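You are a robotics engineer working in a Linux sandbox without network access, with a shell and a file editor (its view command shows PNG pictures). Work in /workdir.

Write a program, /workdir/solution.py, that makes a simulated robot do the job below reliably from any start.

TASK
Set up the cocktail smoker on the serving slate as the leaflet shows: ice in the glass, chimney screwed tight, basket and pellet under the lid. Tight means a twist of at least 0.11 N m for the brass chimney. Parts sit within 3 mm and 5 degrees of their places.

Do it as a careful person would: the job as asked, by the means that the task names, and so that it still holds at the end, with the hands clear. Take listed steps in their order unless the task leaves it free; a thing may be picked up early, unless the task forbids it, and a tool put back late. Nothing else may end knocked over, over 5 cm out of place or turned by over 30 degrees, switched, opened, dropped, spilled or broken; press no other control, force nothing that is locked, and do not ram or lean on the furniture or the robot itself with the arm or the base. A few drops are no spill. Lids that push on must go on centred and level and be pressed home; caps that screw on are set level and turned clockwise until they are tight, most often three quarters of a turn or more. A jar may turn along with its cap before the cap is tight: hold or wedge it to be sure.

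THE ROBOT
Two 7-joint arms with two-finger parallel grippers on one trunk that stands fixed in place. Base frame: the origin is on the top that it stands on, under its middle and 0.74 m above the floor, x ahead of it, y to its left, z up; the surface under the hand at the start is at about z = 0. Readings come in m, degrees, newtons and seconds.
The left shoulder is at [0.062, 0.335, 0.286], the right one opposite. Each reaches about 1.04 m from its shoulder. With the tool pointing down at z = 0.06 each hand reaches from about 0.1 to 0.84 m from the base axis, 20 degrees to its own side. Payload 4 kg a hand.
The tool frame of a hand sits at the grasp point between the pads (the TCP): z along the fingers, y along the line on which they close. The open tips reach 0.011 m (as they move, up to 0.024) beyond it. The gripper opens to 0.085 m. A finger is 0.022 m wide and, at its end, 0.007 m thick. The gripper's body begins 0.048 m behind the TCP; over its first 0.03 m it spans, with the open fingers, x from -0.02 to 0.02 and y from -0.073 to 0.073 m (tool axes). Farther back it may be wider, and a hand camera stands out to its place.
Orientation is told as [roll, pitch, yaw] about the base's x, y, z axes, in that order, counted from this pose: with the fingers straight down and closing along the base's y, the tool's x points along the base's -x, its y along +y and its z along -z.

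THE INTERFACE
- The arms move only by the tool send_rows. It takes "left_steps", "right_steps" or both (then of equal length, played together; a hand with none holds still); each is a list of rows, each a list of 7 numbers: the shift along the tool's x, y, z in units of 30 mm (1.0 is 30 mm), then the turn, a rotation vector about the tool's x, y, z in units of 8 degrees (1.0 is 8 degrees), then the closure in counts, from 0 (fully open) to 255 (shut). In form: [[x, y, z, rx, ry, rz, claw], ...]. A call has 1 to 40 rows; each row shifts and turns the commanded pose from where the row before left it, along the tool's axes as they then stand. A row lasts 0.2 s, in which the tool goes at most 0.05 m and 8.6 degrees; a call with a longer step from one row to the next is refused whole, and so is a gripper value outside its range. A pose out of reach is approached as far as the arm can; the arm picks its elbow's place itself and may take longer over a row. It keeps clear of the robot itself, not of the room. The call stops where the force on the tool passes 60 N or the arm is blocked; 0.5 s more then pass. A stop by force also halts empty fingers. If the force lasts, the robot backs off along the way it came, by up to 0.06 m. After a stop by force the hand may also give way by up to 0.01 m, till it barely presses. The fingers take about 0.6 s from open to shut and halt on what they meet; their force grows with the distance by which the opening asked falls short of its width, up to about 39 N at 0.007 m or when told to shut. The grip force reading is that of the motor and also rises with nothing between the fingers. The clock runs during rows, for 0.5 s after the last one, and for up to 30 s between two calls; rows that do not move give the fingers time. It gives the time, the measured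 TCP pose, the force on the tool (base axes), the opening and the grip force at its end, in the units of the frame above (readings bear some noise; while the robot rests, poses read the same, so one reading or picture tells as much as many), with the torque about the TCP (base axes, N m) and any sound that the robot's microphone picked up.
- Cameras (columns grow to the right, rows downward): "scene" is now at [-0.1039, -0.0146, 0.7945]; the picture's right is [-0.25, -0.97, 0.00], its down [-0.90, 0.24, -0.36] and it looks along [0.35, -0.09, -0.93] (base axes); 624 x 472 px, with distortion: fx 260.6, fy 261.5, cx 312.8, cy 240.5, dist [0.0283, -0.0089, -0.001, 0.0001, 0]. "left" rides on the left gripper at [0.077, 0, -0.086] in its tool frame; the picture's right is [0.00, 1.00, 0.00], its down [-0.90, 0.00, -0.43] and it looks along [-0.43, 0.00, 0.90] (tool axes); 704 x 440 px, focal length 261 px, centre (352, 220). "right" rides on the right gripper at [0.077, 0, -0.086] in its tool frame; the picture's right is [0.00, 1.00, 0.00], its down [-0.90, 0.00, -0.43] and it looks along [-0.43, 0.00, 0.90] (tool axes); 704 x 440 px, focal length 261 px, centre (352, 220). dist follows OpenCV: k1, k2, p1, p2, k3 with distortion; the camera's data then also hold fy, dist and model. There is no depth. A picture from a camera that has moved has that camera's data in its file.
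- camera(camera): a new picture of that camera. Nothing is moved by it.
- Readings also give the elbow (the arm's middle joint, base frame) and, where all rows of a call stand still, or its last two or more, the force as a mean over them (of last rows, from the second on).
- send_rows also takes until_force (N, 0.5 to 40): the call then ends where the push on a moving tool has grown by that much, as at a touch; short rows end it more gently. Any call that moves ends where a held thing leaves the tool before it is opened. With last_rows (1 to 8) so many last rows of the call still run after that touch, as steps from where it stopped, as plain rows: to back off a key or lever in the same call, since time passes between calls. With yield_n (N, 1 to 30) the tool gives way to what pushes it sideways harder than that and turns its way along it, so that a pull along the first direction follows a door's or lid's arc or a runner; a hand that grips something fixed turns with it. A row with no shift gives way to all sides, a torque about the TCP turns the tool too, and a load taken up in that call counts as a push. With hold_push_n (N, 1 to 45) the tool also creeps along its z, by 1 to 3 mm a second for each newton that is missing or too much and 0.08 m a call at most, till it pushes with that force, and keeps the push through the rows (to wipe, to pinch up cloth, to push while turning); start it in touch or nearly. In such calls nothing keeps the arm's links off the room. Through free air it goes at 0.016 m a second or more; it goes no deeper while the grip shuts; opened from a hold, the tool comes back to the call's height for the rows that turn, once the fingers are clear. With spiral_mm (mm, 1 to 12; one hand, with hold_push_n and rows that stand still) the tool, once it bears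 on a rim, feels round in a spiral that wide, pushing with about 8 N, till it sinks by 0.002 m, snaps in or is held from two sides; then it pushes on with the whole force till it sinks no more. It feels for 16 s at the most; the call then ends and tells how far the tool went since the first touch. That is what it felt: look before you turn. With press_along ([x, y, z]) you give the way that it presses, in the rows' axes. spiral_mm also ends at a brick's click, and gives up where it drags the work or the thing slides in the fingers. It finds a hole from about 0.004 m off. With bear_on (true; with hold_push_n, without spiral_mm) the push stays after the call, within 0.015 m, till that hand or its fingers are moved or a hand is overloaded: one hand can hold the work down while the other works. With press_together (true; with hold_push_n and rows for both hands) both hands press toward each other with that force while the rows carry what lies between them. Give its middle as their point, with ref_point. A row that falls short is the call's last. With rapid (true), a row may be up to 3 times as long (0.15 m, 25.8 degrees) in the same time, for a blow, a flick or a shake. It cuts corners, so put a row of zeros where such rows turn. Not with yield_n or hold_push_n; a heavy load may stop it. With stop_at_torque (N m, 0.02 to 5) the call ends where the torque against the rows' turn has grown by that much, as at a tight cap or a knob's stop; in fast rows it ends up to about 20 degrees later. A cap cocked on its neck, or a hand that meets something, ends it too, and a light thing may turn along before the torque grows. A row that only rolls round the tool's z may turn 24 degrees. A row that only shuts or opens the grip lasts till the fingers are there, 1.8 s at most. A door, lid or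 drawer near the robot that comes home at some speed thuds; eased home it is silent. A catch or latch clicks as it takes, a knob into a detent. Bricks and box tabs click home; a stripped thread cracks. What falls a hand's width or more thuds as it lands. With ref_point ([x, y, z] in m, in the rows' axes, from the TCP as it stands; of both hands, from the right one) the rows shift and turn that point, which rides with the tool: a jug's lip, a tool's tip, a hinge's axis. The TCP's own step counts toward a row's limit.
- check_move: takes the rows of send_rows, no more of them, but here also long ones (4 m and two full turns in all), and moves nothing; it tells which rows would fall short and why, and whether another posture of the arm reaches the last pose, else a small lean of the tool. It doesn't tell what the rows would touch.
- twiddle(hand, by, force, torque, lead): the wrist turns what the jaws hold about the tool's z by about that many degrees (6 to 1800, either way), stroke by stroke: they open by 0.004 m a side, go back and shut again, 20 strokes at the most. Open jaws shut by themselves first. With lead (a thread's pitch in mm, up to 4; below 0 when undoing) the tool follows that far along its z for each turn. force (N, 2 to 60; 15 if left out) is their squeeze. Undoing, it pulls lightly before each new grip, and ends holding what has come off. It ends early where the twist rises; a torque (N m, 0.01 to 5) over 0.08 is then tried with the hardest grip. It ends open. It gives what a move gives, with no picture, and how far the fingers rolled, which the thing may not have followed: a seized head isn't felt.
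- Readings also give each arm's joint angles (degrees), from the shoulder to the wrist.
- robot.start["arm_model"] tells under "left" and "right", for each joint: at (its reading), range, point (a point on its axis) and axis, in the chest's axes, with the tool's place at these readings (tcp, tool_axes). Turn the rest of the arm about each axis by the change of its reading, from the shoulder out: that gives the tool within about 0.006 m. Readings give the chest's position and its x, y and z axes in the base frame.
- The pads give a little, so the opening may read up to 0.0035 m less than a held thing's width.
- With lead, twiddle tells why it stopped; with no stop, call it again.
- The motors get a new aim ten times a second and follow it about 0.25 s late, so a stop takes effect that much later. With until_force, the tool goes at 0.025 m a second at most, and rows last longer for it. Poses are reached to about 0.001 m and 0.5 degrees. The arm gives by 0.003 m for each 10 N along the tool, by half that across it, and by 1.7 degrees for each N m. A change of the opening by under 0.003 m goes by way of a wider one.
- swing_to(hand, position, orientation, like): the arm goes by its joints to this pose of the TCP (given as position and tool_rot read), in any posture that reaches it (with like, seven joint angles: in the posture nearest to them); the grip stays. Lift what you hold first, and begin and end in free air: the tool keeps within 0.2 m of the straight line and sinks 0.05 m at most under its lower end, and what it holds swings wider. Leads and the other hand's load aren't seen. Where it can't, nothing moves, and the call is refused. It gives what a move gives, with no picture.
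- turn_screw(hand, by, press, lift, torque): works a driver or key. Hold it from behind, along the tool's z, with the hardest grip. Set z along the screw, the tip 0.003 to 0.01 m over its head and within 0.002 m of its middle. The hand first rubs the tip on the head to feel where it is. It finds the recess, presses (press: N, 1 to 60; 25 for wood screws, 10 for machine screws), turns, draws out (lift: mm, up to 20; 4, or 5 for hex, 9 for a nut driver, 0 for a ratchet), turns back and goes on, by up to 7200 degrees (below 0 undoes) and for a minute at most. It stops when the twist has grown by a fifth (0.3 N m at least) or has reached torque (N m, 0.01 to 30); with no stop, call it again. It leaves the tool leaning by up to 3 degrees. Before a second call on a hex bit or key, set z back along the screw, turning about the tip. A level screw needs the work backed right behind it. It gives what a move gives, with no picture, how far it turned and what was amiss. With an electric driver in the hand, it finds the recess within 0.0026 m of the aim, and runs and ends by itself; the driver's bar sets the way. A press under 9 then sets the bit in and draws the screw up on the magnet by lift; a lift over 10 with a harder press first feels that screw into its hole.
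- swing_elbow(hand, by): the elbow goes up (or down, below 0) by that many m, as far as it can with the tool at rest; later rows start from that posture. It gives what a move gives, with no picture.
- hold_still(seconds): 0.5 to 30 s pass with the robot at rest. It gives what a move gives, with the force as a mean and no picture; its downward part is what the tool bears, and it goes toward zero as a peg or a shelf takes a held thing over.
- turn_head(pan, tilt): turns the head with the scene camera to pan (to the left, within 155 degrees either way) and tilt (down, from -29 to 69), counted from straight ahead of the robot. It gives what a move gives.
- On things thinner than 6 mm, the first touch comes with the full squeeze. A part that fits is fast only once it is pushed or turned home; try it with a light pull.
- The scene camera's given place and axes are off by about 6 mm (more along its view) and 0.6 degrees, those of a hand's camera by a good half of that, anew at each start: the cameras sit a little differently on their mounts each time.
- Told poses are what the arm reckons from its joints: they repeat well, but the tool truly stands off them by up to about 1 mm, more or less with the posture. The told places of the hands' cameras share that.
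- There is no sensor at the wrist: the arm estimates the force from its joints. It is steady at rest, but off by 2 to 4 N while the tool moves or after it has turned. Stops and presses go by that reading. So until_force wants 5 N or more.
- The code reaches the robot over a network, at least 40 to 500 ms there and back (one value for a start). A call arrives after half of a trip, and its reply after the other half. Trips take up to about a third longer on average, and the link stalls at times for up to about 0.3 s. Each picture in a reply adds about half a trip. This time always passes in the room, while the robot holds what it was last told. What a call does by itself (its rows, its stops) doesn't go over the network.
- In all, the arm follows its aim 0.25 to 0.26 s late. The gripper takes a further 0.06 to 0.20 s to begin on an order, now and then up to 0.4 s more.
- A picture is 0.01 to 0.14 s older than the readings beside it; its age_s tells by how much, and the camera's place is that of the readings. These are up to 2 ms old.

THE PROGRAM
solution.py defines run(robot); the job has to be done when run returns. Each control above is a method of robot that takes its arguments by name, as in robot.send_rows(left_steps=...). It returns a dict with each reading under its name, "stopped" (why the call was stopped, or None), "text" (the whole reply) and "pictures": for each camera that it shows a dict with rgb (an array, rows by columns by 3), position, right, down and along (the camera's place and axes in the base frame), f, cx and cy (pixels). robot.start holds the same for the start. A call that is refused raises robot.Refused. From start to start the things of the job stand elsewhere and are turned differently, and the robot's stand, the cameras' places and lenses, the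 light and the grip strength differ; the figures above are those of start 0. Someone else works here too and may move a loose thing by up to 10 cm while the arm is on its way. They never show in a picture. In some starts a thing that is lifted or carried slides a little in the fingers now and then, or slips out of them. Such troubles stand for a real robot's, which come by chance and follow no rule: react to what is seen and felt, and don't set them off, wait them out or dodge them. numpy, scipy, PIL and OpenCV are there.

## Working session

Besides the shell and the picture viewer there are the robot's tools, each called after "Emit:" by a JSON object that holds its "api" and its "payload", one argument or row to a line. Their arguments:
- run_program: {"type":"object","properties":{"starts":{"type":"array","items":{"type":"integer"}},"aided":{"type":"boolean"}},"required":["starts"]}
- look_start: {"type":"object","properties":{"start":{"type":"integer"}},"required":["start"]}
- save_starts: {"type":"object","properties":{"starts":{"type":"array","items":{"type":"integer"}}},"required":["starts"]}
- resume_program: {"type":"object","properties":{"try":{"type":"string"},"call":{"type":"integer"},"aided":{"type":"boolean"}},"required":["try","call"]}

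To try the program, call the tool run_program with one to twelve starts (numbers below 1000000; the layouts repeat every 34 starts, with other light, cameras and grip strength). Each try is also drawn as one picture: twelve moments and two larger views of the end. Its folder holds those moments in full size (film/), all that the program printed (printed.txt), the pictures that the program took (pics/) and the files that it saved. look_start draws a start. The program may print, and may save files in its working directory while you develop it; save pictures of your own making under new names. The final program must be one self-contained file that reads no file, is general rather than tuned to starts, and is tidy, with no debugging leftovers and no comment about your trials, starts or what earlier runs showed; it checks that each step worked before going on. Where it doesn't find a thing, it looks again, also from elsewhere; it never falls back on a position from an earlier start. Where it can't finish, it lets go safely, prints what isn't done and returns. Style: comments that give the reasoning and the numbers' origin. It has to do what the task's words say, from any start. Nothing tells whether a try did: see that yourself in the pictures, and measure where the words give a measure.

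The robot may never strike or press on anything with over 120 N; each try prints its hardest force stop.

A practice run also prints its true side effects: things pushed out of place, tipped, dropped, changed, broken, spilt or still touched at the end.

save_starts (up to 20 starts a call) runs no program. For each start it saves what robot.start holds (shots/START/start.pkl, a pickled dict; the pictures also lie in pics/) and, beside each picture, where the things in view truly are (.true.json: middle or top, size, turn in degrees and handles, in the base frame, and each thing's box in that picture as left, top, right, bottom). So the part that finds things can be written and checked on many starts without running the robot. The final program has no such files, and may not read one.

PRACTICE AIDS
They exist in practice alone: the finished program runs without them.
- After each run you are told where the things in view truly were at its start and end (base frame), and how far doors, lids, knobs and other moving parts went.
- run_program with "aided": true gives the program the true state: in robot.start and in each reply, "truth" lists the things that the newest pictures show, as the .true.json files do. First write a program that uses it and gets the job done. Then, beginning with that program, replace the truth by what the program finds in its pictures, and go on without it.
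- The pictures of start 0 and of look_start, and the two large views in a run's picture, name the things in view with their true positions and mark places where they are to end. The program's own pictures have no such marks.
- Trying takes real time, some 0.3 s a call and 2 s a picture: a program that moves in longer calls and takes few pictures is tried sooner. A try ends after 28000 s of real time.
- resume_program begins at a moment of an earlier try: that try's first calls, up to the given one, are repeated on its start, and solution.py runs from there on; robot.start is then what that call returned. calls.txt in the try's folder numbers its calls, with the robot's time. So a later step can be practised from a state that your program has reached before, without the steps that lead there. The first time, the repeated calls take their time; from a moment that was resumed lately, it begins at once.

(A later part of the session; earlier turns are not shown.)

```bash
cd /workdir; cmp solution.py dev/final_v2.py && echo same; wc -l src/*.py; cat src/f_job.py
```

```text
same
   87 src/a_head.py
  193 src/b_parts.py
  201 src/c_find.py
  147 src/c_sight.py
  201 src/d_arm.py
  195 src/e_room.py
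  507 src/f_job.py
 1531 total


# ---------------------------------------------------------------------------------------------
# The job.
# ---------------------------------------------------------------------------------------------

# (x, y, yaw) of each hand, from which the cameras see all of the table that the hands reach.
LOOKOUTS = {"right": ((0.33, -0.47, 100), (0.50, -0.32, 180), (0.48, -0.05, 180), (0.27, -0.08, 270),
                      (0.24, -0.10, 180)),
            "left": ((0.50, 0.17, 180), (0.30, 0.15, 240), (0.22, 0.08, 180), (0.20, -0.15, 90))}
LANDMARKS = (SLATE, TOP, SEAL, LID, CHIMNEY)    # plain enough to be found by raw cameras
KIT = (*LANDMARKS, DISH, TORCH, PELLET, BASKET, GLASS, ICE)
SURE = 0.3              # a part that is there matches by 0.4 to 0.8
FAINT = 0.25            # ice on the table shows less than that; the table's own grain gives up to 0.2
CENTRED = 0.0015        # half of what the task allows; the other half is for the cameras
SQUARE = 3              # the task's 5 degrees, less the 2 that a seen turn may be off by
TIGHT = 0.16            # N m: the task's 0.11, and 0.05 that a mean of three readings may be off by
CAUGHT = 0.004          # a rim holds a part 5.5 mm or more over its seat; its height is known to 3
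ROUND_CHIMNEY = 0.05    # an opening that leaves 6 mm on each side of the chimney
MOVES_A_PART = 20       # two to five do for a part, and up to five more mend each fall


class Job:
    def __init__(self, robot):
        self.arms = [Arm(robot, "right"), Arm(robot, "left")]
        self.arm = self.arms[0]     # the one at work; the other is parked
        self.room = Room()
        self.done = []
        self.held, self.hold, self.pick = None, None, None    # the part in hand, how, and from where
        self.tried = {part: [] for part in KIT}      # the grips that were used on each part
        self.refuted = {part: [] for part in KIT}    # the places at which it turned out not to be
        self.close = []             # the last close views
        self.nudges = {ICE: 3, CHIMNEY: 3}    # how often each may still be pushed to the middle
        self.twist = 0.0            # what the chimney has borne without turning, in N m
        self.surveys, self.calibrated = 0, False

    # Getting about -------------------------------------------------------------------------

    def way(self, arm, goal, floor, retreat=False):
        """The best way that the arm can follow. A retreat is made even if it may fall short."""
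        balls = loaded_balls(arm.opening, self.held, self.hold) if self.held else hand_balls(arm.opening)
        ways = self.room.ways(arm, goal, balls, floor)
        for way in ways:
            if arm.can_follow(thinned(way, 20)):
                return way
        if retreat:
            return ways[0]
        raise Setback(f"the {arm.side} arm finds no way")

    def travel(self, goal):
        arm, width = self.arm, self.arm.opening
        if self.held:
            # Low, so that the part has not far to fall should it slip.
            arm.move(*self.way(arm, goal, 0))
            self.check_hold(width)
        else:
            # On a long way the hand keeps above all loose parts, in case one has been moved.
            arm.move(*self.way(arm, goal, 0.15 * (np.linalg.norm((goal - arm.pose)[:2]) > 0.08)), pace=0.045)

    def withdraw(self, arm):
        """Takes the empty hand up and round to the front of its shoulder, with the elbow up."""
        pose = arm.pose
        out = (pose[:3] - arm.shoulder) * [1, 1, 0]
        spot = arm.shoulder + unit(out) * np.clip(np.linalg.norm(out), 0.25, 0.55)
        goal = arm.upright([*spot[:2], ALOFT], np.clip(arm.winding(pose), -150, 150))
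        if pose[2] < 0.25:
            arm.reach_for(*self.way(arm, goal, 0.2, retreat=True), pace=0.045)
        else:
            arm.reach_for(raised(pose, ALOFT - pose[2]))
        arm.swing(arm.front)

    def park(self, arm):
        """The arms don't know of each other's hands, so the idle one waits out at its side."""
        if not arm.parked:
            self.withdraw(arm)
            arm.swing(arm.rest)
            arm.parked = True

    def use(self, arm):
        self.park(self.arms[arm is self.arms[0]])
        self.arm = arm
        if arm.parked:
            arm.swing(arm.front)
            arm.parked = False
        elif abs(arm.read("joint angles")[2]) > 30:    # the elbow has drifted to one side
            self.withdraw(arm)

    def shortlists(self, arms, planner, changeover):
        """Puts to work, in turn, the arms that have options, and gives them with these."""
        lists = {arm: cheapest(planner(arm), 20) for arm in arms}
        for _, arm in cheapest((lists[arm][0][0] + changeover * arm.parked, arm) for arm in arms if lists[arm]):
            self.use(arm)
            yield arm, lists[arm]

    # Looking -------------------------------------------------------------------------------

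    def survey(self):
        """Looks over the whole table, each time from somewhat different places."""
        aside = np.array([0.03 * np.sin(2.4 * self.surveys), 0, 0, 35 * np.sin(1.1 * self.surveys), 0])
        self.surveys += 1
        views = []
        for arm in sorted(self.arms, key=lambda arm: arm.parked):
            self.use(arm)
            for x, y, yaw in LOOKOUTS[arm.side]:
                arm.reach_for(arm.unwound(aside + [x, y, 0.33, yaw, 0]), pace=0.045)
                views.append(arm.look())
        if not self.calibrated:
            self.chart(views, LANDMARKS)
            self.calibrate(list(views))
        self.chart(views, KIT)

    def chart(self, views, parts):
        sweep = Sweep(views, (-0.1, -0.6), (0.7, 0.4))
        at = {part: self.room.at[part] for part in (SLATE, *self.done) if self.done}
        for part in parts:
            if part not in at:
                fallen = bool(self.tried[part] or self.refuted[part])
                quality, place = sweep.find(part, at, fallen, self.refuted[part])
                if quality > (0.45 if part in FLOORS else 0.2) * self.calibrated:
                    at[part] = place
        columns = [circle(radius + 0.015, 0)[:, :3] + foot for foot, _, radius in COLUMNS]
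        self.room.at = at
        self.room.clutter = sweep.clutter(columns + [carry(place, part.points) for part, place in at.items()])
        if SLATE not in at:
            self.calibrated = False
            raise Setback("the serving slate is not in sight")

    def calibrate(self, views):
        """Finds how each camera sits: seen with the wrist turned three ways, the parts must agree."""
        for arm in sorted(self.arms, key=lambda arm: arm.parked):
            self.use(arm)
            out = (self.room.at[SLATE][:3, 3] - arm.shoulder) * [1, 1, 0]
            spot = arm.shoulder + unit(out) * np.clip(np.linalg.norm(out), 0.33, 0.6)
            for winding in (-110, 0, 110):
                self.travel(self.room.cleared(arm.upright([*spot[:2], 0.17], winding)))
                views.append(arm.look())
        leeways = {part: leeway(10, 0.1, 0.05, 5) for part in self.room.at}
        things = fit(views, self.room.at, leeways, (6, 6, 5, 4, 3, 2), self.arms)
        # The arms' reckonings differ by a millimetre or two, so each ends on its own views.
        for arm in self.arms:
            fit([view for view in views if view.arm is arm], things, leeways, FINE, [arm])
        self.calibrated = True

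    def look(self):
        view = self.arm.look()
        for part in STEPS:
            if part in self.room.at and part not in self.done and is_gone(view, self.room.at, part):
                self.refuted[part].append(self.room.at.pop(part))
                raise Setback(f"the {part.name} is not where it was")
        return view

    def look_closely(self, point, arms, overhead):
        """Two views of the point, a quarter turn apart if that can be."""
        for arm, options in self.shortlists(arms, lambda arm: self.room.vantages(arm, point, overhead), 3):
            self.close = []
            for apart, weight in ((0, 0.002), (90, 0.025)):
                here = arm.pose
                ranked = cheapest((cost + weight * abs(abs(pose[3] - here[3]) - apart), pose) for cost, pose in options)
                for _, pose in ranked[:25]:
                    if arm.can_follow(arm.arc(here, pose)):
                        self.travel(pose)
                        self.close.append(self.look())
                        break
            if self.close:
                return
        raise Setback("neither hand can come close")

    def inspect(self, part, lead, arms):
        """Looks closely at the lead, and tells whether the part is there."""
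        heights, middle = carry(lead, part.points)[:, 2], carry(lead, part.middle) * [1, 1, 0]
        seated = self.is_over_seat(part, lead)
        in_glass = seated and part is ICE
        self.look_closely(middle + UP * heights.max(), arms, overhead=in_glass)
        if seated:
            under = dict.fromkeys((SLATE, STEPS[part]), leeway(0.5, 0.3, 0.1, 0.3))
            self.room.at = fit(self.close, {**self.room.at, part: lead}, under, FINE)
        # On a flat floor, a part's height and tilt are known.
        loose = leeway(3, 1, 0.5, 10) if seated and not in_glass else leeway(3, 0.05, 0.3, 10)
        quality, place = best_fit(self.close, self.room.at, part, [lead], loose)
        # Ice that has slid along two of its sides still matches by those, so it is always doubted.
        if in_glass or seated and quality < 1.3 * SURE:
            quality, place = best_fit(self.close, self.room.at, part, [lead, *askew(part, self.target(part))], loose)
        elif not seated and (self.tried[part] or quality < SURE):
            fallen = [frame(middle + UP * heights.min()) @ lie for lie in lies(part, True)]
            quality, place = best_fit(self.close, self.room.at, part, [lead, *fallen])
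        found = quality > (FAINT if part is ICE and not seated else SURE)
        if found:
            self.room.at[part] = place
        return found

    def find(self, part):
        leads = [self.room.at[part]] if part in self.room.at else []
        if not leads or self.tried[part] and not self.is_over_seat(part, leads[0]):
            leads.append(self.target(part))    # it may have slipped into its place
        for lead in leads:
            if self.inspect(part, lead, self.arms):
                return
            self.refuted[part].append(lead)
        raise Setback(f"the {part.name} is not found")

    # Where the parts belong ------------------------------------------------------------------

    def target(self, part):
        support = STEPS[part]
        x, y, _ = carry(self.room.at[support], [RECESSES.get(part, 0), 0, support.height])
        if part in (BASKET, PELLET, LID):
            # These have 1.3 to 2.6 mm of play, which keeps errors from adding up through the stack.
            x, y = ([x, y] + self.target(GLASS)[:2, 3]) / 2
        z = part.seat + THREAD * (part is CHIMNEY)
        # The leaflet has the torch's nozzle across the slate, and the ice square to it.
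        return standing(x, y, z, bearing(self.room.at[SLATE][:, 0]) + 90)

    def is_over_seat(self, part, place):
        off = (place - self.target(part))[:3, 3]
        return np.hypot(*off[:2]) < 0.015 and off[2] > -0.01

    def is_home(self, part):
        """Within the task's 3 mm and 5 degrees, less what the cameras may be off by."""
        place = self.room.at[part]
        if part is ICE:    # which cannot be taken out again, only slid
            return self.is_over_seat(part, place)
        off, turned = carry(place, part.middle) - carry(self.target(part), part.middle), abs(self.to_square(part))
        return np.hypot(*off[:2]) < 0.0025 and -0.01 < off[2] < 0.003 and tilt(place) < 4 and turned <= SQUARE

    def to_axis(self, part):
        """The level shift that would bring the part over the middle of the glass's recess."""
        return (self.target(GLASS) - self.room.at[part])[:3, 3] * [1, 1, 0]

    def to_square(self, part):
        """The turn that would set the part as the leaflet has it; a round one needs none."""
        by = bearing(self.target(part)[:, 0]) - bearing(self.room.at[part][:, 0])
        return wrap(by, part.period) if part.period else 0.0

    def is_neat(self, part):
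        return np.linalg.norm(self.to_axis(part)) <= CENTRED and abs(self.to_square(part)) <= SQUARE

    # Handling ------------------------------------------------------------------------------

    def choose(self, part, planner, cornered=False):
        """The best (pick, put) that an arm can follow; that arm is then at work."""
        def untried(arm):
            for cost, pick, put in planner(arm):
                cost += 0.5 * sum(arm is other and abs(wrap(pick[3] - yaw)) < 20 for other, yaw in self.tried[part])
                yield cost, arm.unwound(pick), arm.unwound(put)

        for arm, options in self.shortlists(self.arms, untried, 0.3):
            for _, pick, put in options[:80]:
                out, over = drawn_back(pick) if cornered else raised(pick, 0.04), raised(put, 0.05)
                if arm.can_follow([*arm.arc(arm.pose, backed(pick, 0.04)), pick, out, *arm.arc(out, over), put]):
                    return pick, put
        raise Cornered(f"neither hand can get at the {part.name}")

    def is_laden(self):
        if self.held:
            self.arm.grip(0)    # fingers that have just lost their part are still on their way
        return self.held is not None and self.arm.opening > 0.005

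    def check_hold(self, width):
        if abs(self.arm.opening - width) > 0.004:
            raise Setback(f"the {self.held.name} is not held as it should be")

    def take(self, part, pick, width, cornered=False):
        arm, room = self.arm, self.room
        before = room.at[part]
        self.tried[part].append((arm, pick[3]))
        arm.grip(width + SPARE)
        self.travel(clear_of(part, before, pick))
        # A last look, for the part may have been moved meanwhile.
        views = [view for view in self.close if view.arm is arm] + [self.look()]
        things = fit(views, room.at, {part: leeway(2, 0.3, 0.2, 5)})
        if match(views[-1:], things, part) < 0.7 * SURE:
            raise Setback(f"the {part.name} is not where it was")
        change = things[part] @ np.linalg.inv(before)
        pick = np.array([*carry(change, pick[:3]), pick[3] + bearing(change[:, 0]), pick[4]])
        arm.move(pick, pace=0.005, until_force=10)
        arm.grip(0)
        self.held, self.hold, self.pick = part, np.linalg.inv(arm.frame) @ things[part], pick
        del room.at[part]
        self.check_hold(width)
        # The fingers have drawn it to their middle; the picture tells the rest.
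        view = arm.look()
        aside = carry(np.linalg.inv(view.tool) @ things[part], part.middle)[1]
        expected = frame(-aside * view.tool[:3, 1]) @ things[part]
        loose = leeway(0.5, 0.05, 0.1 + 2 * (tilt(expected) > 4), 3)
        self.hold = np.linalg.inv(view.tool) @ fit([view], {**room.at, part: expected}, {part: loose}, FINE)[part]
        depth = part.rim - part.seat if self.is_over_seat(part, expected) else 0.01
        arm.move(drawn_back(pick) if cornered else raised(pick, depth + 0.015), pace=0.01)
        self.check_hold(width)

    def watch(self):
        """A view past the held part, which also tells how far it has slid down in the fingers."""
        view = self.arm.look()
        guesses = [frame(-slid * UP) @ view.tool @ self.hold for slid in (0, 0.003, 0.006, 0.009)]
        _, place = best_fit([view], {}, self.held, guesses, leeway(0.05, 2, 0.3, 5), FINE)
        change = step_between(guesses[0], place)
        if np.linalg.norm(change[:3]) > 0.001 or np.linalg.norm(change[3:]) > 0.03:
            self.hold = np.linalg.inv(view.tool) @ place
        view.cover(carry(view.tool @ self.hold, self.held.points))
        return view

    def pose_for(self, yaw):
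        """The tool pose, at about that yaw, in which the held part stands upright in its place."""
        target = self.target(self.held)
        pose = np.array([0, 0, 0, yaw, -lean(frame(0, FINGERS_DOWN) @ self.hold, 0)])
        if self.held.period:
            pose[3] += wrap(bearing(target[:, 0]) - bearing((tool_frame(pose) @ self.hold)[:, 0]), self.held.period)
        return shifted(pose, (target - tool_frame(pose) @ self.hold)[:3, 3])

    def let_go(self, spare=0.008):
        arm, part, place = self.arm, self.held, self.arm.frame @ self.hold
        arm.grip(arm.opening + spare)
        self.room.at[part], self.held = place, None
        arm.reach_for(clear_of(part, place, arm.pose), pace=0.01)
        self.open_up()

    def open_up(self):
        self.arm.reach_for(self.room.cleared(self.arm.pose))
        self.arm.grip(FULL_OPENING)

    def set_down(self, height):
        """Lowers the part till it touches, which it should with the tool at that height."""
        self.arm.reach_for(raised(self.arm.pose, height - 0.006 - self.arm.pose[2]), pace=0.002, until_force=6)
        self.let_go(SPARE)

    def stand_up(self, part):
        pick, put = self.choose(part, lambda arm: self.room.rightings(arm, part))
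        self.take(part, pick, part.waist[1])
        self.travel(raised(put, 0.025))
        self.set_down(put[2])

    def draw_out(self, part):
        pick, put = self.choose(part, lambda arm: self.room.removals(arm, part), cornered=True)
        self.take(part, pick, part.grip[1], cornered=True)
        self.travel(raised(put, 0.025))
        self.set_down(put[2])

    def put_in(self, part):
        pick, put = self.choose(part, lambda arm: self.room.transfers(arm, part, self.target(part)))
        arm, room, support, depth = self.arm, self.room, STEPS[part], part.rim - part.seat
        self.take(part, pick, part.grip[1])
        # First the camera, not the part, comes over the place: so it sees it whole and square on.
        over = raised(self.pose_for(put[3]), depth + 0.018)
        halts = [shifted(over, turn("z", put[3]) @ [by, 0, 0]) for by in (0.07, 0.035, -0.04)]
        self.travel(min(halts, key=lambda halt: room.stance_cost(arm, halt, arm.opening, rise=0.02) > 4))
        views = [self.watch()]
        for _ in range(3):
            self.travel(raised(self.pose_for(put[3]), depth + 0.012))
            views.append(self.watch())
            things = fit(views, room.at, dict.fromkeys((SLATE, support), leeway(2, 1, 0.2, 1)))
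            if match(views, things, support) < 0.7 * SURE:
                self.done = [other for other in self.done if other is not support]
                raise Setback(f"the {support.name} is not where it was")
            room.at = things
            # The fingers don't fit into the glass: they let the ice go with their tips just inside.
            put = raised(self.pose_for(put[3]), (depth - part.grip[0] - 0.003) * (part is ICE))
            arm.reach_for(raised(self.pose_for(put[3]), depth + 0.004), raised(put, -0.005 * (part is not ICE)),
                          pace=0.002, until_force=6)
            self.check_hold(part.grip[1])
            if arm.pose[2] - put[2] > CAUGHT:
                # Pressing straight down, so that a leaning hand does not shove the part aside.
                arm.roll(0, hold_push_n=6, spiral_mm=3, press_along=(-UP @ arm.frame[:3, :3]).tolist())
                self.check_hold(part.grip[1])
            if arm.pose[2] - put[2] <= CAUGHT:
                self.let_go(0.005 if part is ICE else 0.008)
                room.at[part] = self.target(part)
                return
        raise Setback(f"the {part.name} does not go in")

    def centre_ice(self):
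        """The fingers cannot grip the ice in the glass; shut, they slide and turn it by its top."""
        arm, place, by, spin = self.arm, self.room.at[ICE], self.to_axis(ICE), self.to_square(ICE)
        point = place[:3, 3] + UP * (ICE.height + tip_reach(0))
        poses = [arm.upright(point, winding) for winding in range(-120, 121, 30)]
        pose = min(poses, key=lambda pose: self.room.stance_cost(arm, pose, 0, (ICE, GLASS)))
        arm.grip(0)
        self.travel(raised(pose, 0.05))
        arm.reach_for(raised(pose, -0.005), pace=0.002, until_force=6)
        if abs(arm.pose[2] - pose[2]) < 0.005:
            # A few rows at rest let the push build up.
            arm.reach_for(*[arm.pose] * 3, *np.linspace(arm.pose, arm.pose + [*by, spin, 0], 5), hold_push_n=6)
            self.room.at[ICE] = frame(by) @ place @ standing(0, 0, 0, spin)
        arm.reach_for(raised(arm.pose, 0.05), pace=0.01)
        self.open_up()

    def come_over_chimney(self):
        """Gives the pose from which the hand can grip the chimney and turn it by half a turn."""
        options = []
        for arm, middle in product(self.arms, (0, 35, -35, 70, -70)):
            point = grip_pose(CHIMNEY, self.room.at[CHIMNEY], 0, 0)[:3]
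            cost = max(self.room.stance_cost(arm, arm.upright(point, middle + by), ROUND_CHIMNEY, (CHIMNEY, TOP))
                       for by in range(-90, 91, 30))
            options.append((min(cost, 50) + 2 * arm.parked, middle, arm))
        _, middle, arm = cheapest(options)[0]
        if arm is not self.arm and not self.inspect(CHIMNEY, self.room.at[CHIMNEY], [arm]):
            raise Setback("the brass chimney is not found")
        pose = arm.upright(grip_pose(CHIMNEY, self.target(CHIMNEY), 0, 0)[:3], middle + 90)
        arm.grip(ROUND_CHIMNEY)
        self.travel(raised(pose, 0.03))
        return pose

    def grip_chimney(self, pose):
        self.arm.move(pose, pace=0.01)
        self.arm.grip(0)
        if abs(self.arm.opening - CHIMNEY.grip[1]) > 0.004:
            raise Setback("the brass chimney is not between the fingers")

    def screw(self, half_turns):
        """Turns the chimney home in strokes. Pushing down on it wedges the top on its seal, which
        then slips only at twice the twist that is asked for, and so spares the thread."""
        pose, arm, gripping, free = self.come_over_chimney(), self.arm, [], []
        # The seal holds 0.015 N m for each newton of push; over 15 N a weak grip slides down.
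        # The last strokes are short, to feel it come tight.
        for by, push in [(180, 10)] * half_turns + [(20, 15)] * 8:
            self.grip_chimney(pose)
            arm.roll(by, pause=3, hold_push_n=push)
            twist = arm.read("moment")[2]
            arm.grip(ROUND_CHIMNEY, back=0.006)    # the arm has given way by about that much
            if by < 180:    # the reading's zero depends on how far the wrist is turned
                gripping.append(twist)
                free.append(arm.read("moment")[2])
            self.twist = np.mean(gripping[-3:]) - np.mean(free) if len(gripping) >= 3 else 0.0
            if self.twist >= TIGHT:
                break
            arm.roll(-by)
        arm.reach_for(raised(arm.pose, 0.03), pace=0.01)
        self.room.at[CHIMNEY] = standing(0, 0, -THREAD) @ self.target(CHIMNEY)
        self.open_up()

    def centre_top(self):
        """Screwing shoves the top about within its play. It is eased back by its chimney."""
        pose, arm, by = self.come_over_chimney(), self.arm, self.to_axis(CHIMNEY)
        self.grip_chimney(pose)
        arm.reach_for(raised(arm.pose, 0.002), raised(shifted(arm.pose, by), 0.002),
                      raised(shifted(arm.pose, by), -0.002), pace=0.001)
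        arm.grip(ROUND_CHIMNEY)
        arm.reach_for(raised(arm.pose, 0.03), pace=0.01)
        for part in (TOP, CHIMNEY):
            self.room.at[part] = frame(by) @ self.room.at[part]
        self.open_up()

    # The whole -----------------------------------------------------------------------------

    def advance(self, part):
        """Sees how the part stands, and makes the one move that it needs next."""
        self.find(part)
        place = self.room.at[part]
        if tilt(place) > 30:
            self.stand_up(part)
        elif not self.is_home(part):
            try:
                self.put_in(part)
            except Cornered:
                self.draw_out(part)
        elif part is CHIMNEY and place[2, 3] > part.seat + THREAD / 2:
            self.screw(half_turns=6)    # its thread takes three turns
        elif part is CHIMNEY and self.twist < TIGHT:
            self.screw(half_turns=1)
        elif self.nudges.get(part) and not self.is_neat(part):
            self.nudges[part] -= 1
            if part is ICE:
                self.centre_ice()
            else:
                self.centre_top()
        else:
            self.done.append(part)

    def recover(self):
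        """Puts back what is in the hand, and takes the hand clear."""
        arm = self.arm
        if self.is_laden():
            with suppress(Setback):    # where the way back is barred, the part goes down on the spot
                arm.move(*self.way(arm, raised(self.pick, 0.025), 0, retreat=True))
        if self.is_laden():
            self.set_down(self.pick[2])
        elif arm.pose[2] < 0.25:
            self.held = None
            arm.grip(arm.opening + 0.008)
            arm.reach_for(backed(arm.pose, 0.04), raised(backed(arm.pose, 0.04), 0.06), pace=0.02)
        self.withdraw(arm)
        arm.grip(FULL_OPENING)


def run(robot):
    job = Job(robot)
    moves, lost = dict.fromkeys(STEPS, 0), True
    while (part := next((part for part in STEPS if part not in job.done), None)) and moves[part] < MOVES_A_PART:
        moves[part] += 1
        try:
            if lost:
                job.recover()
                job.survey()
                lost = False
            job.advance(part)
        except (Setback, robot.Refused) as setback:
            print(f"{part.name}: {setback}; looking again")
            lost = True
    try:
        if lost:
            job.recover()
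        job.park(job.arm)
    except (Setback, robot.Refused) as setback:
        print(f"The {job.arm.side} hand could not be taken clear: {setback}")
    undone = [part.name for part in STEPS if part not in job.done]
    if undone:
        print("Not done: " + ", ".join(undone))
    else:
        print(f"The smoker is set up; its chimney took a twist of {job.twist:.2f} N m.")
```

```bash
cd /workdir; cat src/a_head.py src/b_parts.py
```

```text
"""Sets up the cocktail smoker on its serving slate, in the order of the leaflet.

The hands' cameras survey the table and calibrate themselves on the parts. Each part is then
looked at closely, carried low, centred on what bears it and lowered till it is felt to sit.
Lengths are in metres, angles in degrees and forces in newtons, unless said otherwise.
"""
from contextlib import suppress
from itertools import combinations, islice, product

import cv2
import numpy as np
from scipy import ndimage
from scipy.linalg import block_diag
from scipy.spatial.transform import Rotation

UP = np.array([0.0, 0.0, 1.0])


class Setback(Exception):
    """A step went wrong in a way that another attempt may mend."""


class Cornered(Setback):
    """No grip that would do for the step can be reached."""


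def wrap(angle, period=360.0):
    return (angle + period / 2) % period - period / 2


def bearing(vector):
    return np.degrees(np.arctan2(vector[1], vector[0]))


def unit(vectors):
    return vectors / np.maximum(np.linalg.norm(vectors, axis=-1, keepdims=True), 1e-9)


def turn(axes, angles):
    return Rotation.from_euler(axes, angles, degrees=True).as_matrix()


def frame(origin, axes=np.eye(3)):
    result = np.eye(4)
    result[:3, :3], result[:3, 3] = axes, origin
    return result


def standing(x, y, z=0.0, yaw=0.0):
    return frame([x, y, z], turn("z", yaw))


def carry(place, points):
    """Points of a frame, told in the frame that it is given in."""
    return np.asarray(points) @ place[:3, :3].T + place[:3, 3]


def carry_edges(place, edges):
    return np.hstack([carry(place, edges[:, :3]), edges[:, 3:] @ place[:3, :3].T])


def carry_balls(place, balls):
    return np.column_stack([carry(place, balls[:, :3]), balls[:, 3]])


def nudged(place, step):
    """The frame after a small step [shift, rotation vector] about its own origin."""
    return frame(place[:3, 3] + step[:3], Rotation.from_rotvec(step[3:]).as_matrix() @ place[:3, :3])


def step_between(place, other):
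    spin = Rotation.from_matrix(other[:3, :3] @ place[:3, :3].T).as_rotvec()
    return np.concatenate([other[:3, 3] - place[:3, 3], spin])


def tilt(place):
    return np.degrees(np.arccos(np.clip(place[2, 2], -1, 1)))


def lean(place, yaw):
    """How far a frame's z leans toward the yaw."""
    axis = turn("z", -yaw) @ place[:3, 2]
    return np.degrees(np.arctan2(axis[0], axis[2]))


def thinned(rows, count):
    return rows[np.unique(np.linspace(0, len(rows) - 1, count).astype(int))]


# ---------------------------------------------------------------------------------------------
# The parts. A part's frame is at the middle of its foot with z along its axis. Sizes (in mm)
# and colours are measured on the kit itself.
# ---------------------------------------------------------------------------------------------

def circle(radius, height, x=0.0):
    """Rows of [point, tangent] round a level circle, about 3 mm apart."""
    angles = np.linspace(0, 2 * np.pi, max(20, int(radius / 0.0005)), endpoint=False)
    out = np.column_stack([np.cos(angles), np.sin(angles), 0 * angles])
    return np.hstack([radius * out + [x, 0, height], np.cross(UP, out)])


def line(start, end):
    """Rows of [point, tangent] along a line, about 3 mm apart."""
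    span = np.subtract(end, start)
    count = int(np.linalg.norm(span) / 0.003)
    points = start + (np.arange(count)[:, None] + 1) / (count + 1) * span
    return np.hstack([points, np.tile(unit(span), (count, 1))])


class Turned:
    """A solid of revolution, from the corners (radius, height) of its half section."""

    def __init__(self, colour, *corners, shown=None, place=np.eye(4)):
        self.colour, self.place, self.inverse = colour, place, np.linalg.inv(place)
        self.corners = np.array(corners) / 1000
        self.sides = list(zip(self.corners, np.roll(self.corners, -1, axis=0)))
        rings = self.corners if shown is None else self.corners[list(shown)]
        self.creases = np.vstack([circle(r, z) for r, z in rings if r])
        # The section in cells of 0.25 mm, a cell thinner so that the solid hides no own edge.
        section = cv2.fillPoly(np.zeros((480, 200), np.uint8), [np.int32(self.corners * 4000 + [0, 2])], 1)
        self.section = cv2.erode(section, np.ones((3, 3))).astype(bool)
        middles = np.vstack([line([r0, 0, z0], [r1, 0, z1])[::2] for (r0, z0), (r1, z1) in self.sides if r0 + r1])
        self.skin = carry(place, np.vstack([circle(r, z)[::3, :3] for r, _, z in middles[:, :3]]))
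        self.bounds = carry(place, np.vstack([circle(r, z)[:, :3] for r, z in self.corners if r]))

    def holds(self, points):
        x, y, z = np.moveaxis(carry(self.inverse, points) * 4000, -1, 0)
        return self.section[np.clip(z + 2.5, 0, 479).astype(int), np.minimum(np.hypot(x, y) + 0.5, 199).astype(int)]

    def distance(self, points):
        x, y, z = carry(self.inverse, points).T
        from_corners = np.column_stack([np.hypot(x, y), z])[:, None] - self.corners
        spans = np.roll(self.corners, -1, axis=0) - self.corners
        shares = np.clip(np.sum(from_corners * spans, axis=2) / np.sum(spans ** 2, axis=1), 0, 1)
        gaps = np.linalg.norm(from_corners - shares[..., None] * spans, axis=2)
        return gaps.min(axis=1) * ~self.holds(points)

    def edges(self, eye):
        """The creases, and the lines along which the curved sides turn away from the eye."""
        eye = carry(self.inverse, eye)
        rows = [self.creases]
        for (r0, z0), (r1, z1) in self.sides:
            if z1 - z0 < 0.004:
                continue
            grazing = (r0 + (r1 - r0) * (eye[2] - z0) / (z1 - z0)) / max(np.hypot(*eye[:2]), 1e-6)
            if abs(grazing) < 1:
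                for angle in np.arctan2(eye[1], eye[0]) + np.arccos(grazing) * np.array([1, -1]):
                    out = np.array([np.cos(angle), np.sin(angle), 0])
                    rows.append(line(r0 * out + z0 * UP, r1 * out + z1 * UP))
        return carry_edges(self.place, np.vstack(rows))


class Block:
    """A box, with the mouths of any recesses as further edges."""

    def __init__(self, colour, size, mouths=(), rounding=0.0):
        self.colour, self.middle = colour, UP * size / 2000
        self.half = (np.array(size) / 2 - rounding) / 1000
        corners = [self.middle + signs * self.half for signs in product((-1, 1), repeat=3)]
        sides = [line(a, b) for a, b in combinations(corners, 2) if np.sum(a != b) == 1]
        self.creases = np.vstack([*sides, *mouths])
        self.rounding = rounding / 1000
        spread = np.linspace(-0.85, 0.85, 7)
        self.skin = self.middle + np.array(list(product(spread, spread, [1]))) * size / 2000
        self.bounds = self.middle + (np.vstack(sides)[:, :3] - self.middle) * (1 + self.rounding / self.half)

    def holds(self, points):
        return np.all(np.abs(points - self.middle) < self.half + 0.7 * self.rounding - 0.0003, axis=-1)

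    def distance(self, points):
        beyond = np.maximum(np.abs(points - self.middle) - self.half, 0)
        return np.linalg.norm(beyond, axis=1) - self.rounding

    def edges(self, eye):
        if not self.rounding:
            return self.creases
        # A rounded edge shows only where it is the outline, and there at its tangent ray.
        points, tangents = np.hsplit(self.creases, 2)
        corner = unit((points - self.middle) * (1 - np.abs(tangents)))
        out = unit(np.cross(eye - points, tangents))
        facing = np.sum(out * corner, axis=1, keepdims=True)
        return np.hstack([points + self.rounding * np.sign(facing) * out, tangents])[np.abs(facing[:, 0]) > 0.7]


class Part:
    """grip: the height of the fingertips on it, and its width there.
    waist: the height of the pads' middles and its width there, for standing it up.
    rim, seat: over the table, the height of what it must pass, and of its foot once it is in.
    period: the turn after which it looks the same again, 0 if it is round.
    tumbles: the tilts at which it can lie after a fall."""

    def __init__(self, name, *solids, grip=(0, 0), waist=(0, 0), rim=0, seat=0, period=0, tumbles=()):
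        self.name, self.solids, self.period, self.tumbles = name, solids, period, tumbles
        self.grip, self.waist, (self.rim, self.seat) = np.array([grip, waist, (rim, seat)]) / 1000
        self.points = np.vstack([np.vstack([solid.skin, solid.bounds]) for solid in solids])
        self.height = self.points[:, 2].max()
        self.radius = np.hypot(*self.points[:, :2].T).max()
        self.middle = UP * self.height / 2
        self.reach = np.linalg.norm(self.points - self.middle, axis=1).max()
        self.clear = solids[0].colour is CLEAR

    def gaps(self, place, balls):
        """Between it and the balls [x, y, z, radius]; exact only where they are near."""
        gaps = np.linalg.norm(balls[:, :3] - carry(place, self.middle), axis=1) - self.reach
        near = gaps - balls[:, 3] < 0.03
        if near.any():
            local = carry(np.linalg.inv(place), balls[near, :3])
            gaps[near] = np.min([solid.distance(local) for solid in self.solids], axis=0)
        return gaps - balls[:, 3]

    def hides(self, place, points, eye):
        """Which of the points it hides from the eye."""
        inverse = np.linalg.inv(place)
        points, eye = carry(inverse, points), carry(inverse, eye)
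        rays = unit(eye - points)
        abreast = np.maximum(np.sum((self.middle - points) * rays, axis=1), 0)
        hidden = np.linalg.norm(points + abreast[:, None] * rays - self.middle, axis=1) < self.reach
        if hidden.any():
            steps = np.maximum(abreast[hidden, None] - self.reach, 0) + np.arange(0.001, 2 * self.reach, 0.002)
            passed = points[hidden, None] + steps[..., None] * rays[hidden, None]
            hidden[hidden] = np.any([solid.holds(passed).any(axis=1) for solid in self.solids], axis=0)
        return hidden


# Ranges of brightness, redness and yellowness, as View.tones tells them.
STONE = ((-0.7, -0.15), (0.09, 0.16), (0.06, 0.14))
RED = ((-0.9, 0.1), (0.6, 1.3), (-0.05, 0.3))
OAK = ((-0.7, 0.25), (0.32, 0.52), (0.28, 0.55))
BROWN = ((-0.7, 0.1), (0.3, 0.55), (0.2, 0.55))
WALNUT = ((-1.1, -0.25), (0.2, 0.42), (0.07, 0.25))
BRASS = ((-1.0, 0.6), (0.12, 0.55), (0.52, 1.5))
BLACK = ((-2.5, -0.55), (-0.04, 0.13), (-0.05, 0.1))
STEEL = ((-0.8, 1.0), (0.05, 0.2), (0.03, 0.16))
MIRRORED = ((-0.9, -0.3), (-0.05, 0.05), (-0.04, 0.04))    # the table, in steep faces of steel
CLEAR = ((-0.5, 1.0), (-0.03, 0.2), (-0.03, 0.16))
WHITE = ((0.25, 1.2), (0.09, 0.22), (0.06, 0.2))
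TABLE = ((-0.9, 0.4), (-0.04, 0.045), (-0.04, 0.04))
GLASS_RECESS, TORCH_RECESS = -0.028, 0.058    # along the slate, from its middle
SLATE = Part("serving slate",
             Block(STONE, (179.6, 104.6, 18),
                   mouths=(circle(0.033, 0.018, GLASS_RECESS), circle(0.0175, 0.018, TORCH_RECESS))),
             period=360)
DISH = Part("ice dish", Turned(WHITE, (0, 0), (31, 0), (35.5, 10), (33, 10), (29, 4), (0, 4), shown=(1, 2)))
GLASS = Part("rocks glass",
             Turned(CLEAR, (0, 0), (32, 0), (33.5, 83), (32, 84.5), (30.5, 83), (27.8, 14), (0, 14)),
             grip=(60, 66.5), waist=(45, 65.5), rim=18, seat=8, tumbles=(89, 180))
ICE = Part("ice block", Block(CLEAR, (36, 36, 36), rounding=4), grip=(27, 36), rim=92, seat=22, period=90)
SEAL = Part("rim seal",
            Turned(RED, (25.5, 0), (30, 0), (30, 7), (34.5, 7), (34.5, 11), (25.5, 10.5)),
            grip=(5, 68.5), waist=(-10, 60), rim=92, seat=85, tumbles=(180,))
TOP = Part("smoke top",
           Turned(OAK, (12.5, 0), (24.5, 0), (24.5, 9), (44, 9), (44, 17), (40, 20), (25.4, 20),
                  (25.4, 35.5), (12.5, 35.5), shown=(0, 1, 2, 3, 4, 6, 7, 8)),
           grip=(24, 51), waist=(-8.5, 49), rim=96, seat=88, tumbles=(180,))
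CHIMNEY = Part("brass chimney",
               Turned(BRASS, (7.5, 0), (11.5, 0), (11.5, 10), (18.4, 10), (18.4, 27.5), (15, 27.5),
                      (15, 14), (7.5, 14)),
               grip=(15, 37.5), waist=(18, 37.5), rim=124, seat=114, tumbles=(52, 90, 180))
BASKET = Part("mesh basket",
              Turned(STEEL, (0, 0), (13.5, 0), (13.7, 24), (12.1, 24), (12, 3), (0, 3)),
              grip=(17, 27), waist=(17.5, 27), rim=142, seat=128, tumbles=(90, 180))
PELLET = Part("wood pellet",
              Turned(BROWN, (0, 0), (8.5, 0), (9.8, 2), (9.8, 31.3), (0, 31.3)),
              grip=(24.5, 20), waist=(18, 20), rim=152, seat=131, tumbles=(90,))
LID = Part("snuffer lid",
           Turned(WALNUT, (21, 0), (25.5, 0), (25.5, 38), (21, 47), (7, 47), (7, 55), (11, 58), (11, 67),
                  (8, 70), (0, 70), (0, 42), (21, 42)),
           grip=(55, 22), waist=(20, 51), rim=163, seat=124, tumbles=(90, 117))
TORCH = Part("bar torch",
             Turned(BLACK, (0, 0), (16, 0), (16, 75.5), (12, 80.5), (0, 80.5), shown=(1, 2)),
             Turned(STEEL, (0, 80.5), (12.3, 80.5), (12.3, 105.7), (10.3, 108), (0, 108), shown=(2,)),
             Turned(BRASS, (0, 12), (6, 12), (6, 23.2), (7, 23.2), (7, 34), (0, 34), shown=(3, 4),
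                    place=frame([0, 0, 0.0975], turn("y", 90))),
             grip=(87, 26), waist=(48, 33), rim=18, seat=8, period=360, tumbles=(79, 90))
# The leaflet's steps: each part, and the one that it is centred on.
STEPS = {GLASS: SLATE, ICE: GLASS, SEAL: GLASS, TOP: SEAL, CHIMNEY: TOP, BASKET: CHIMNEY,
         PELLET: BASKET, LID: TOP, TORCH: SLATE}
RECESSES = {GLASS: GLASS_RECESS, TORCH: TORCH_RECESS}
THREAD = 0.0045    # by so much the chimney stands over its seat till it is screwed home
FLOORS = {DISH: 0.004, SLATE: 0.018}    # what a loose part may stand on, besides the table
```

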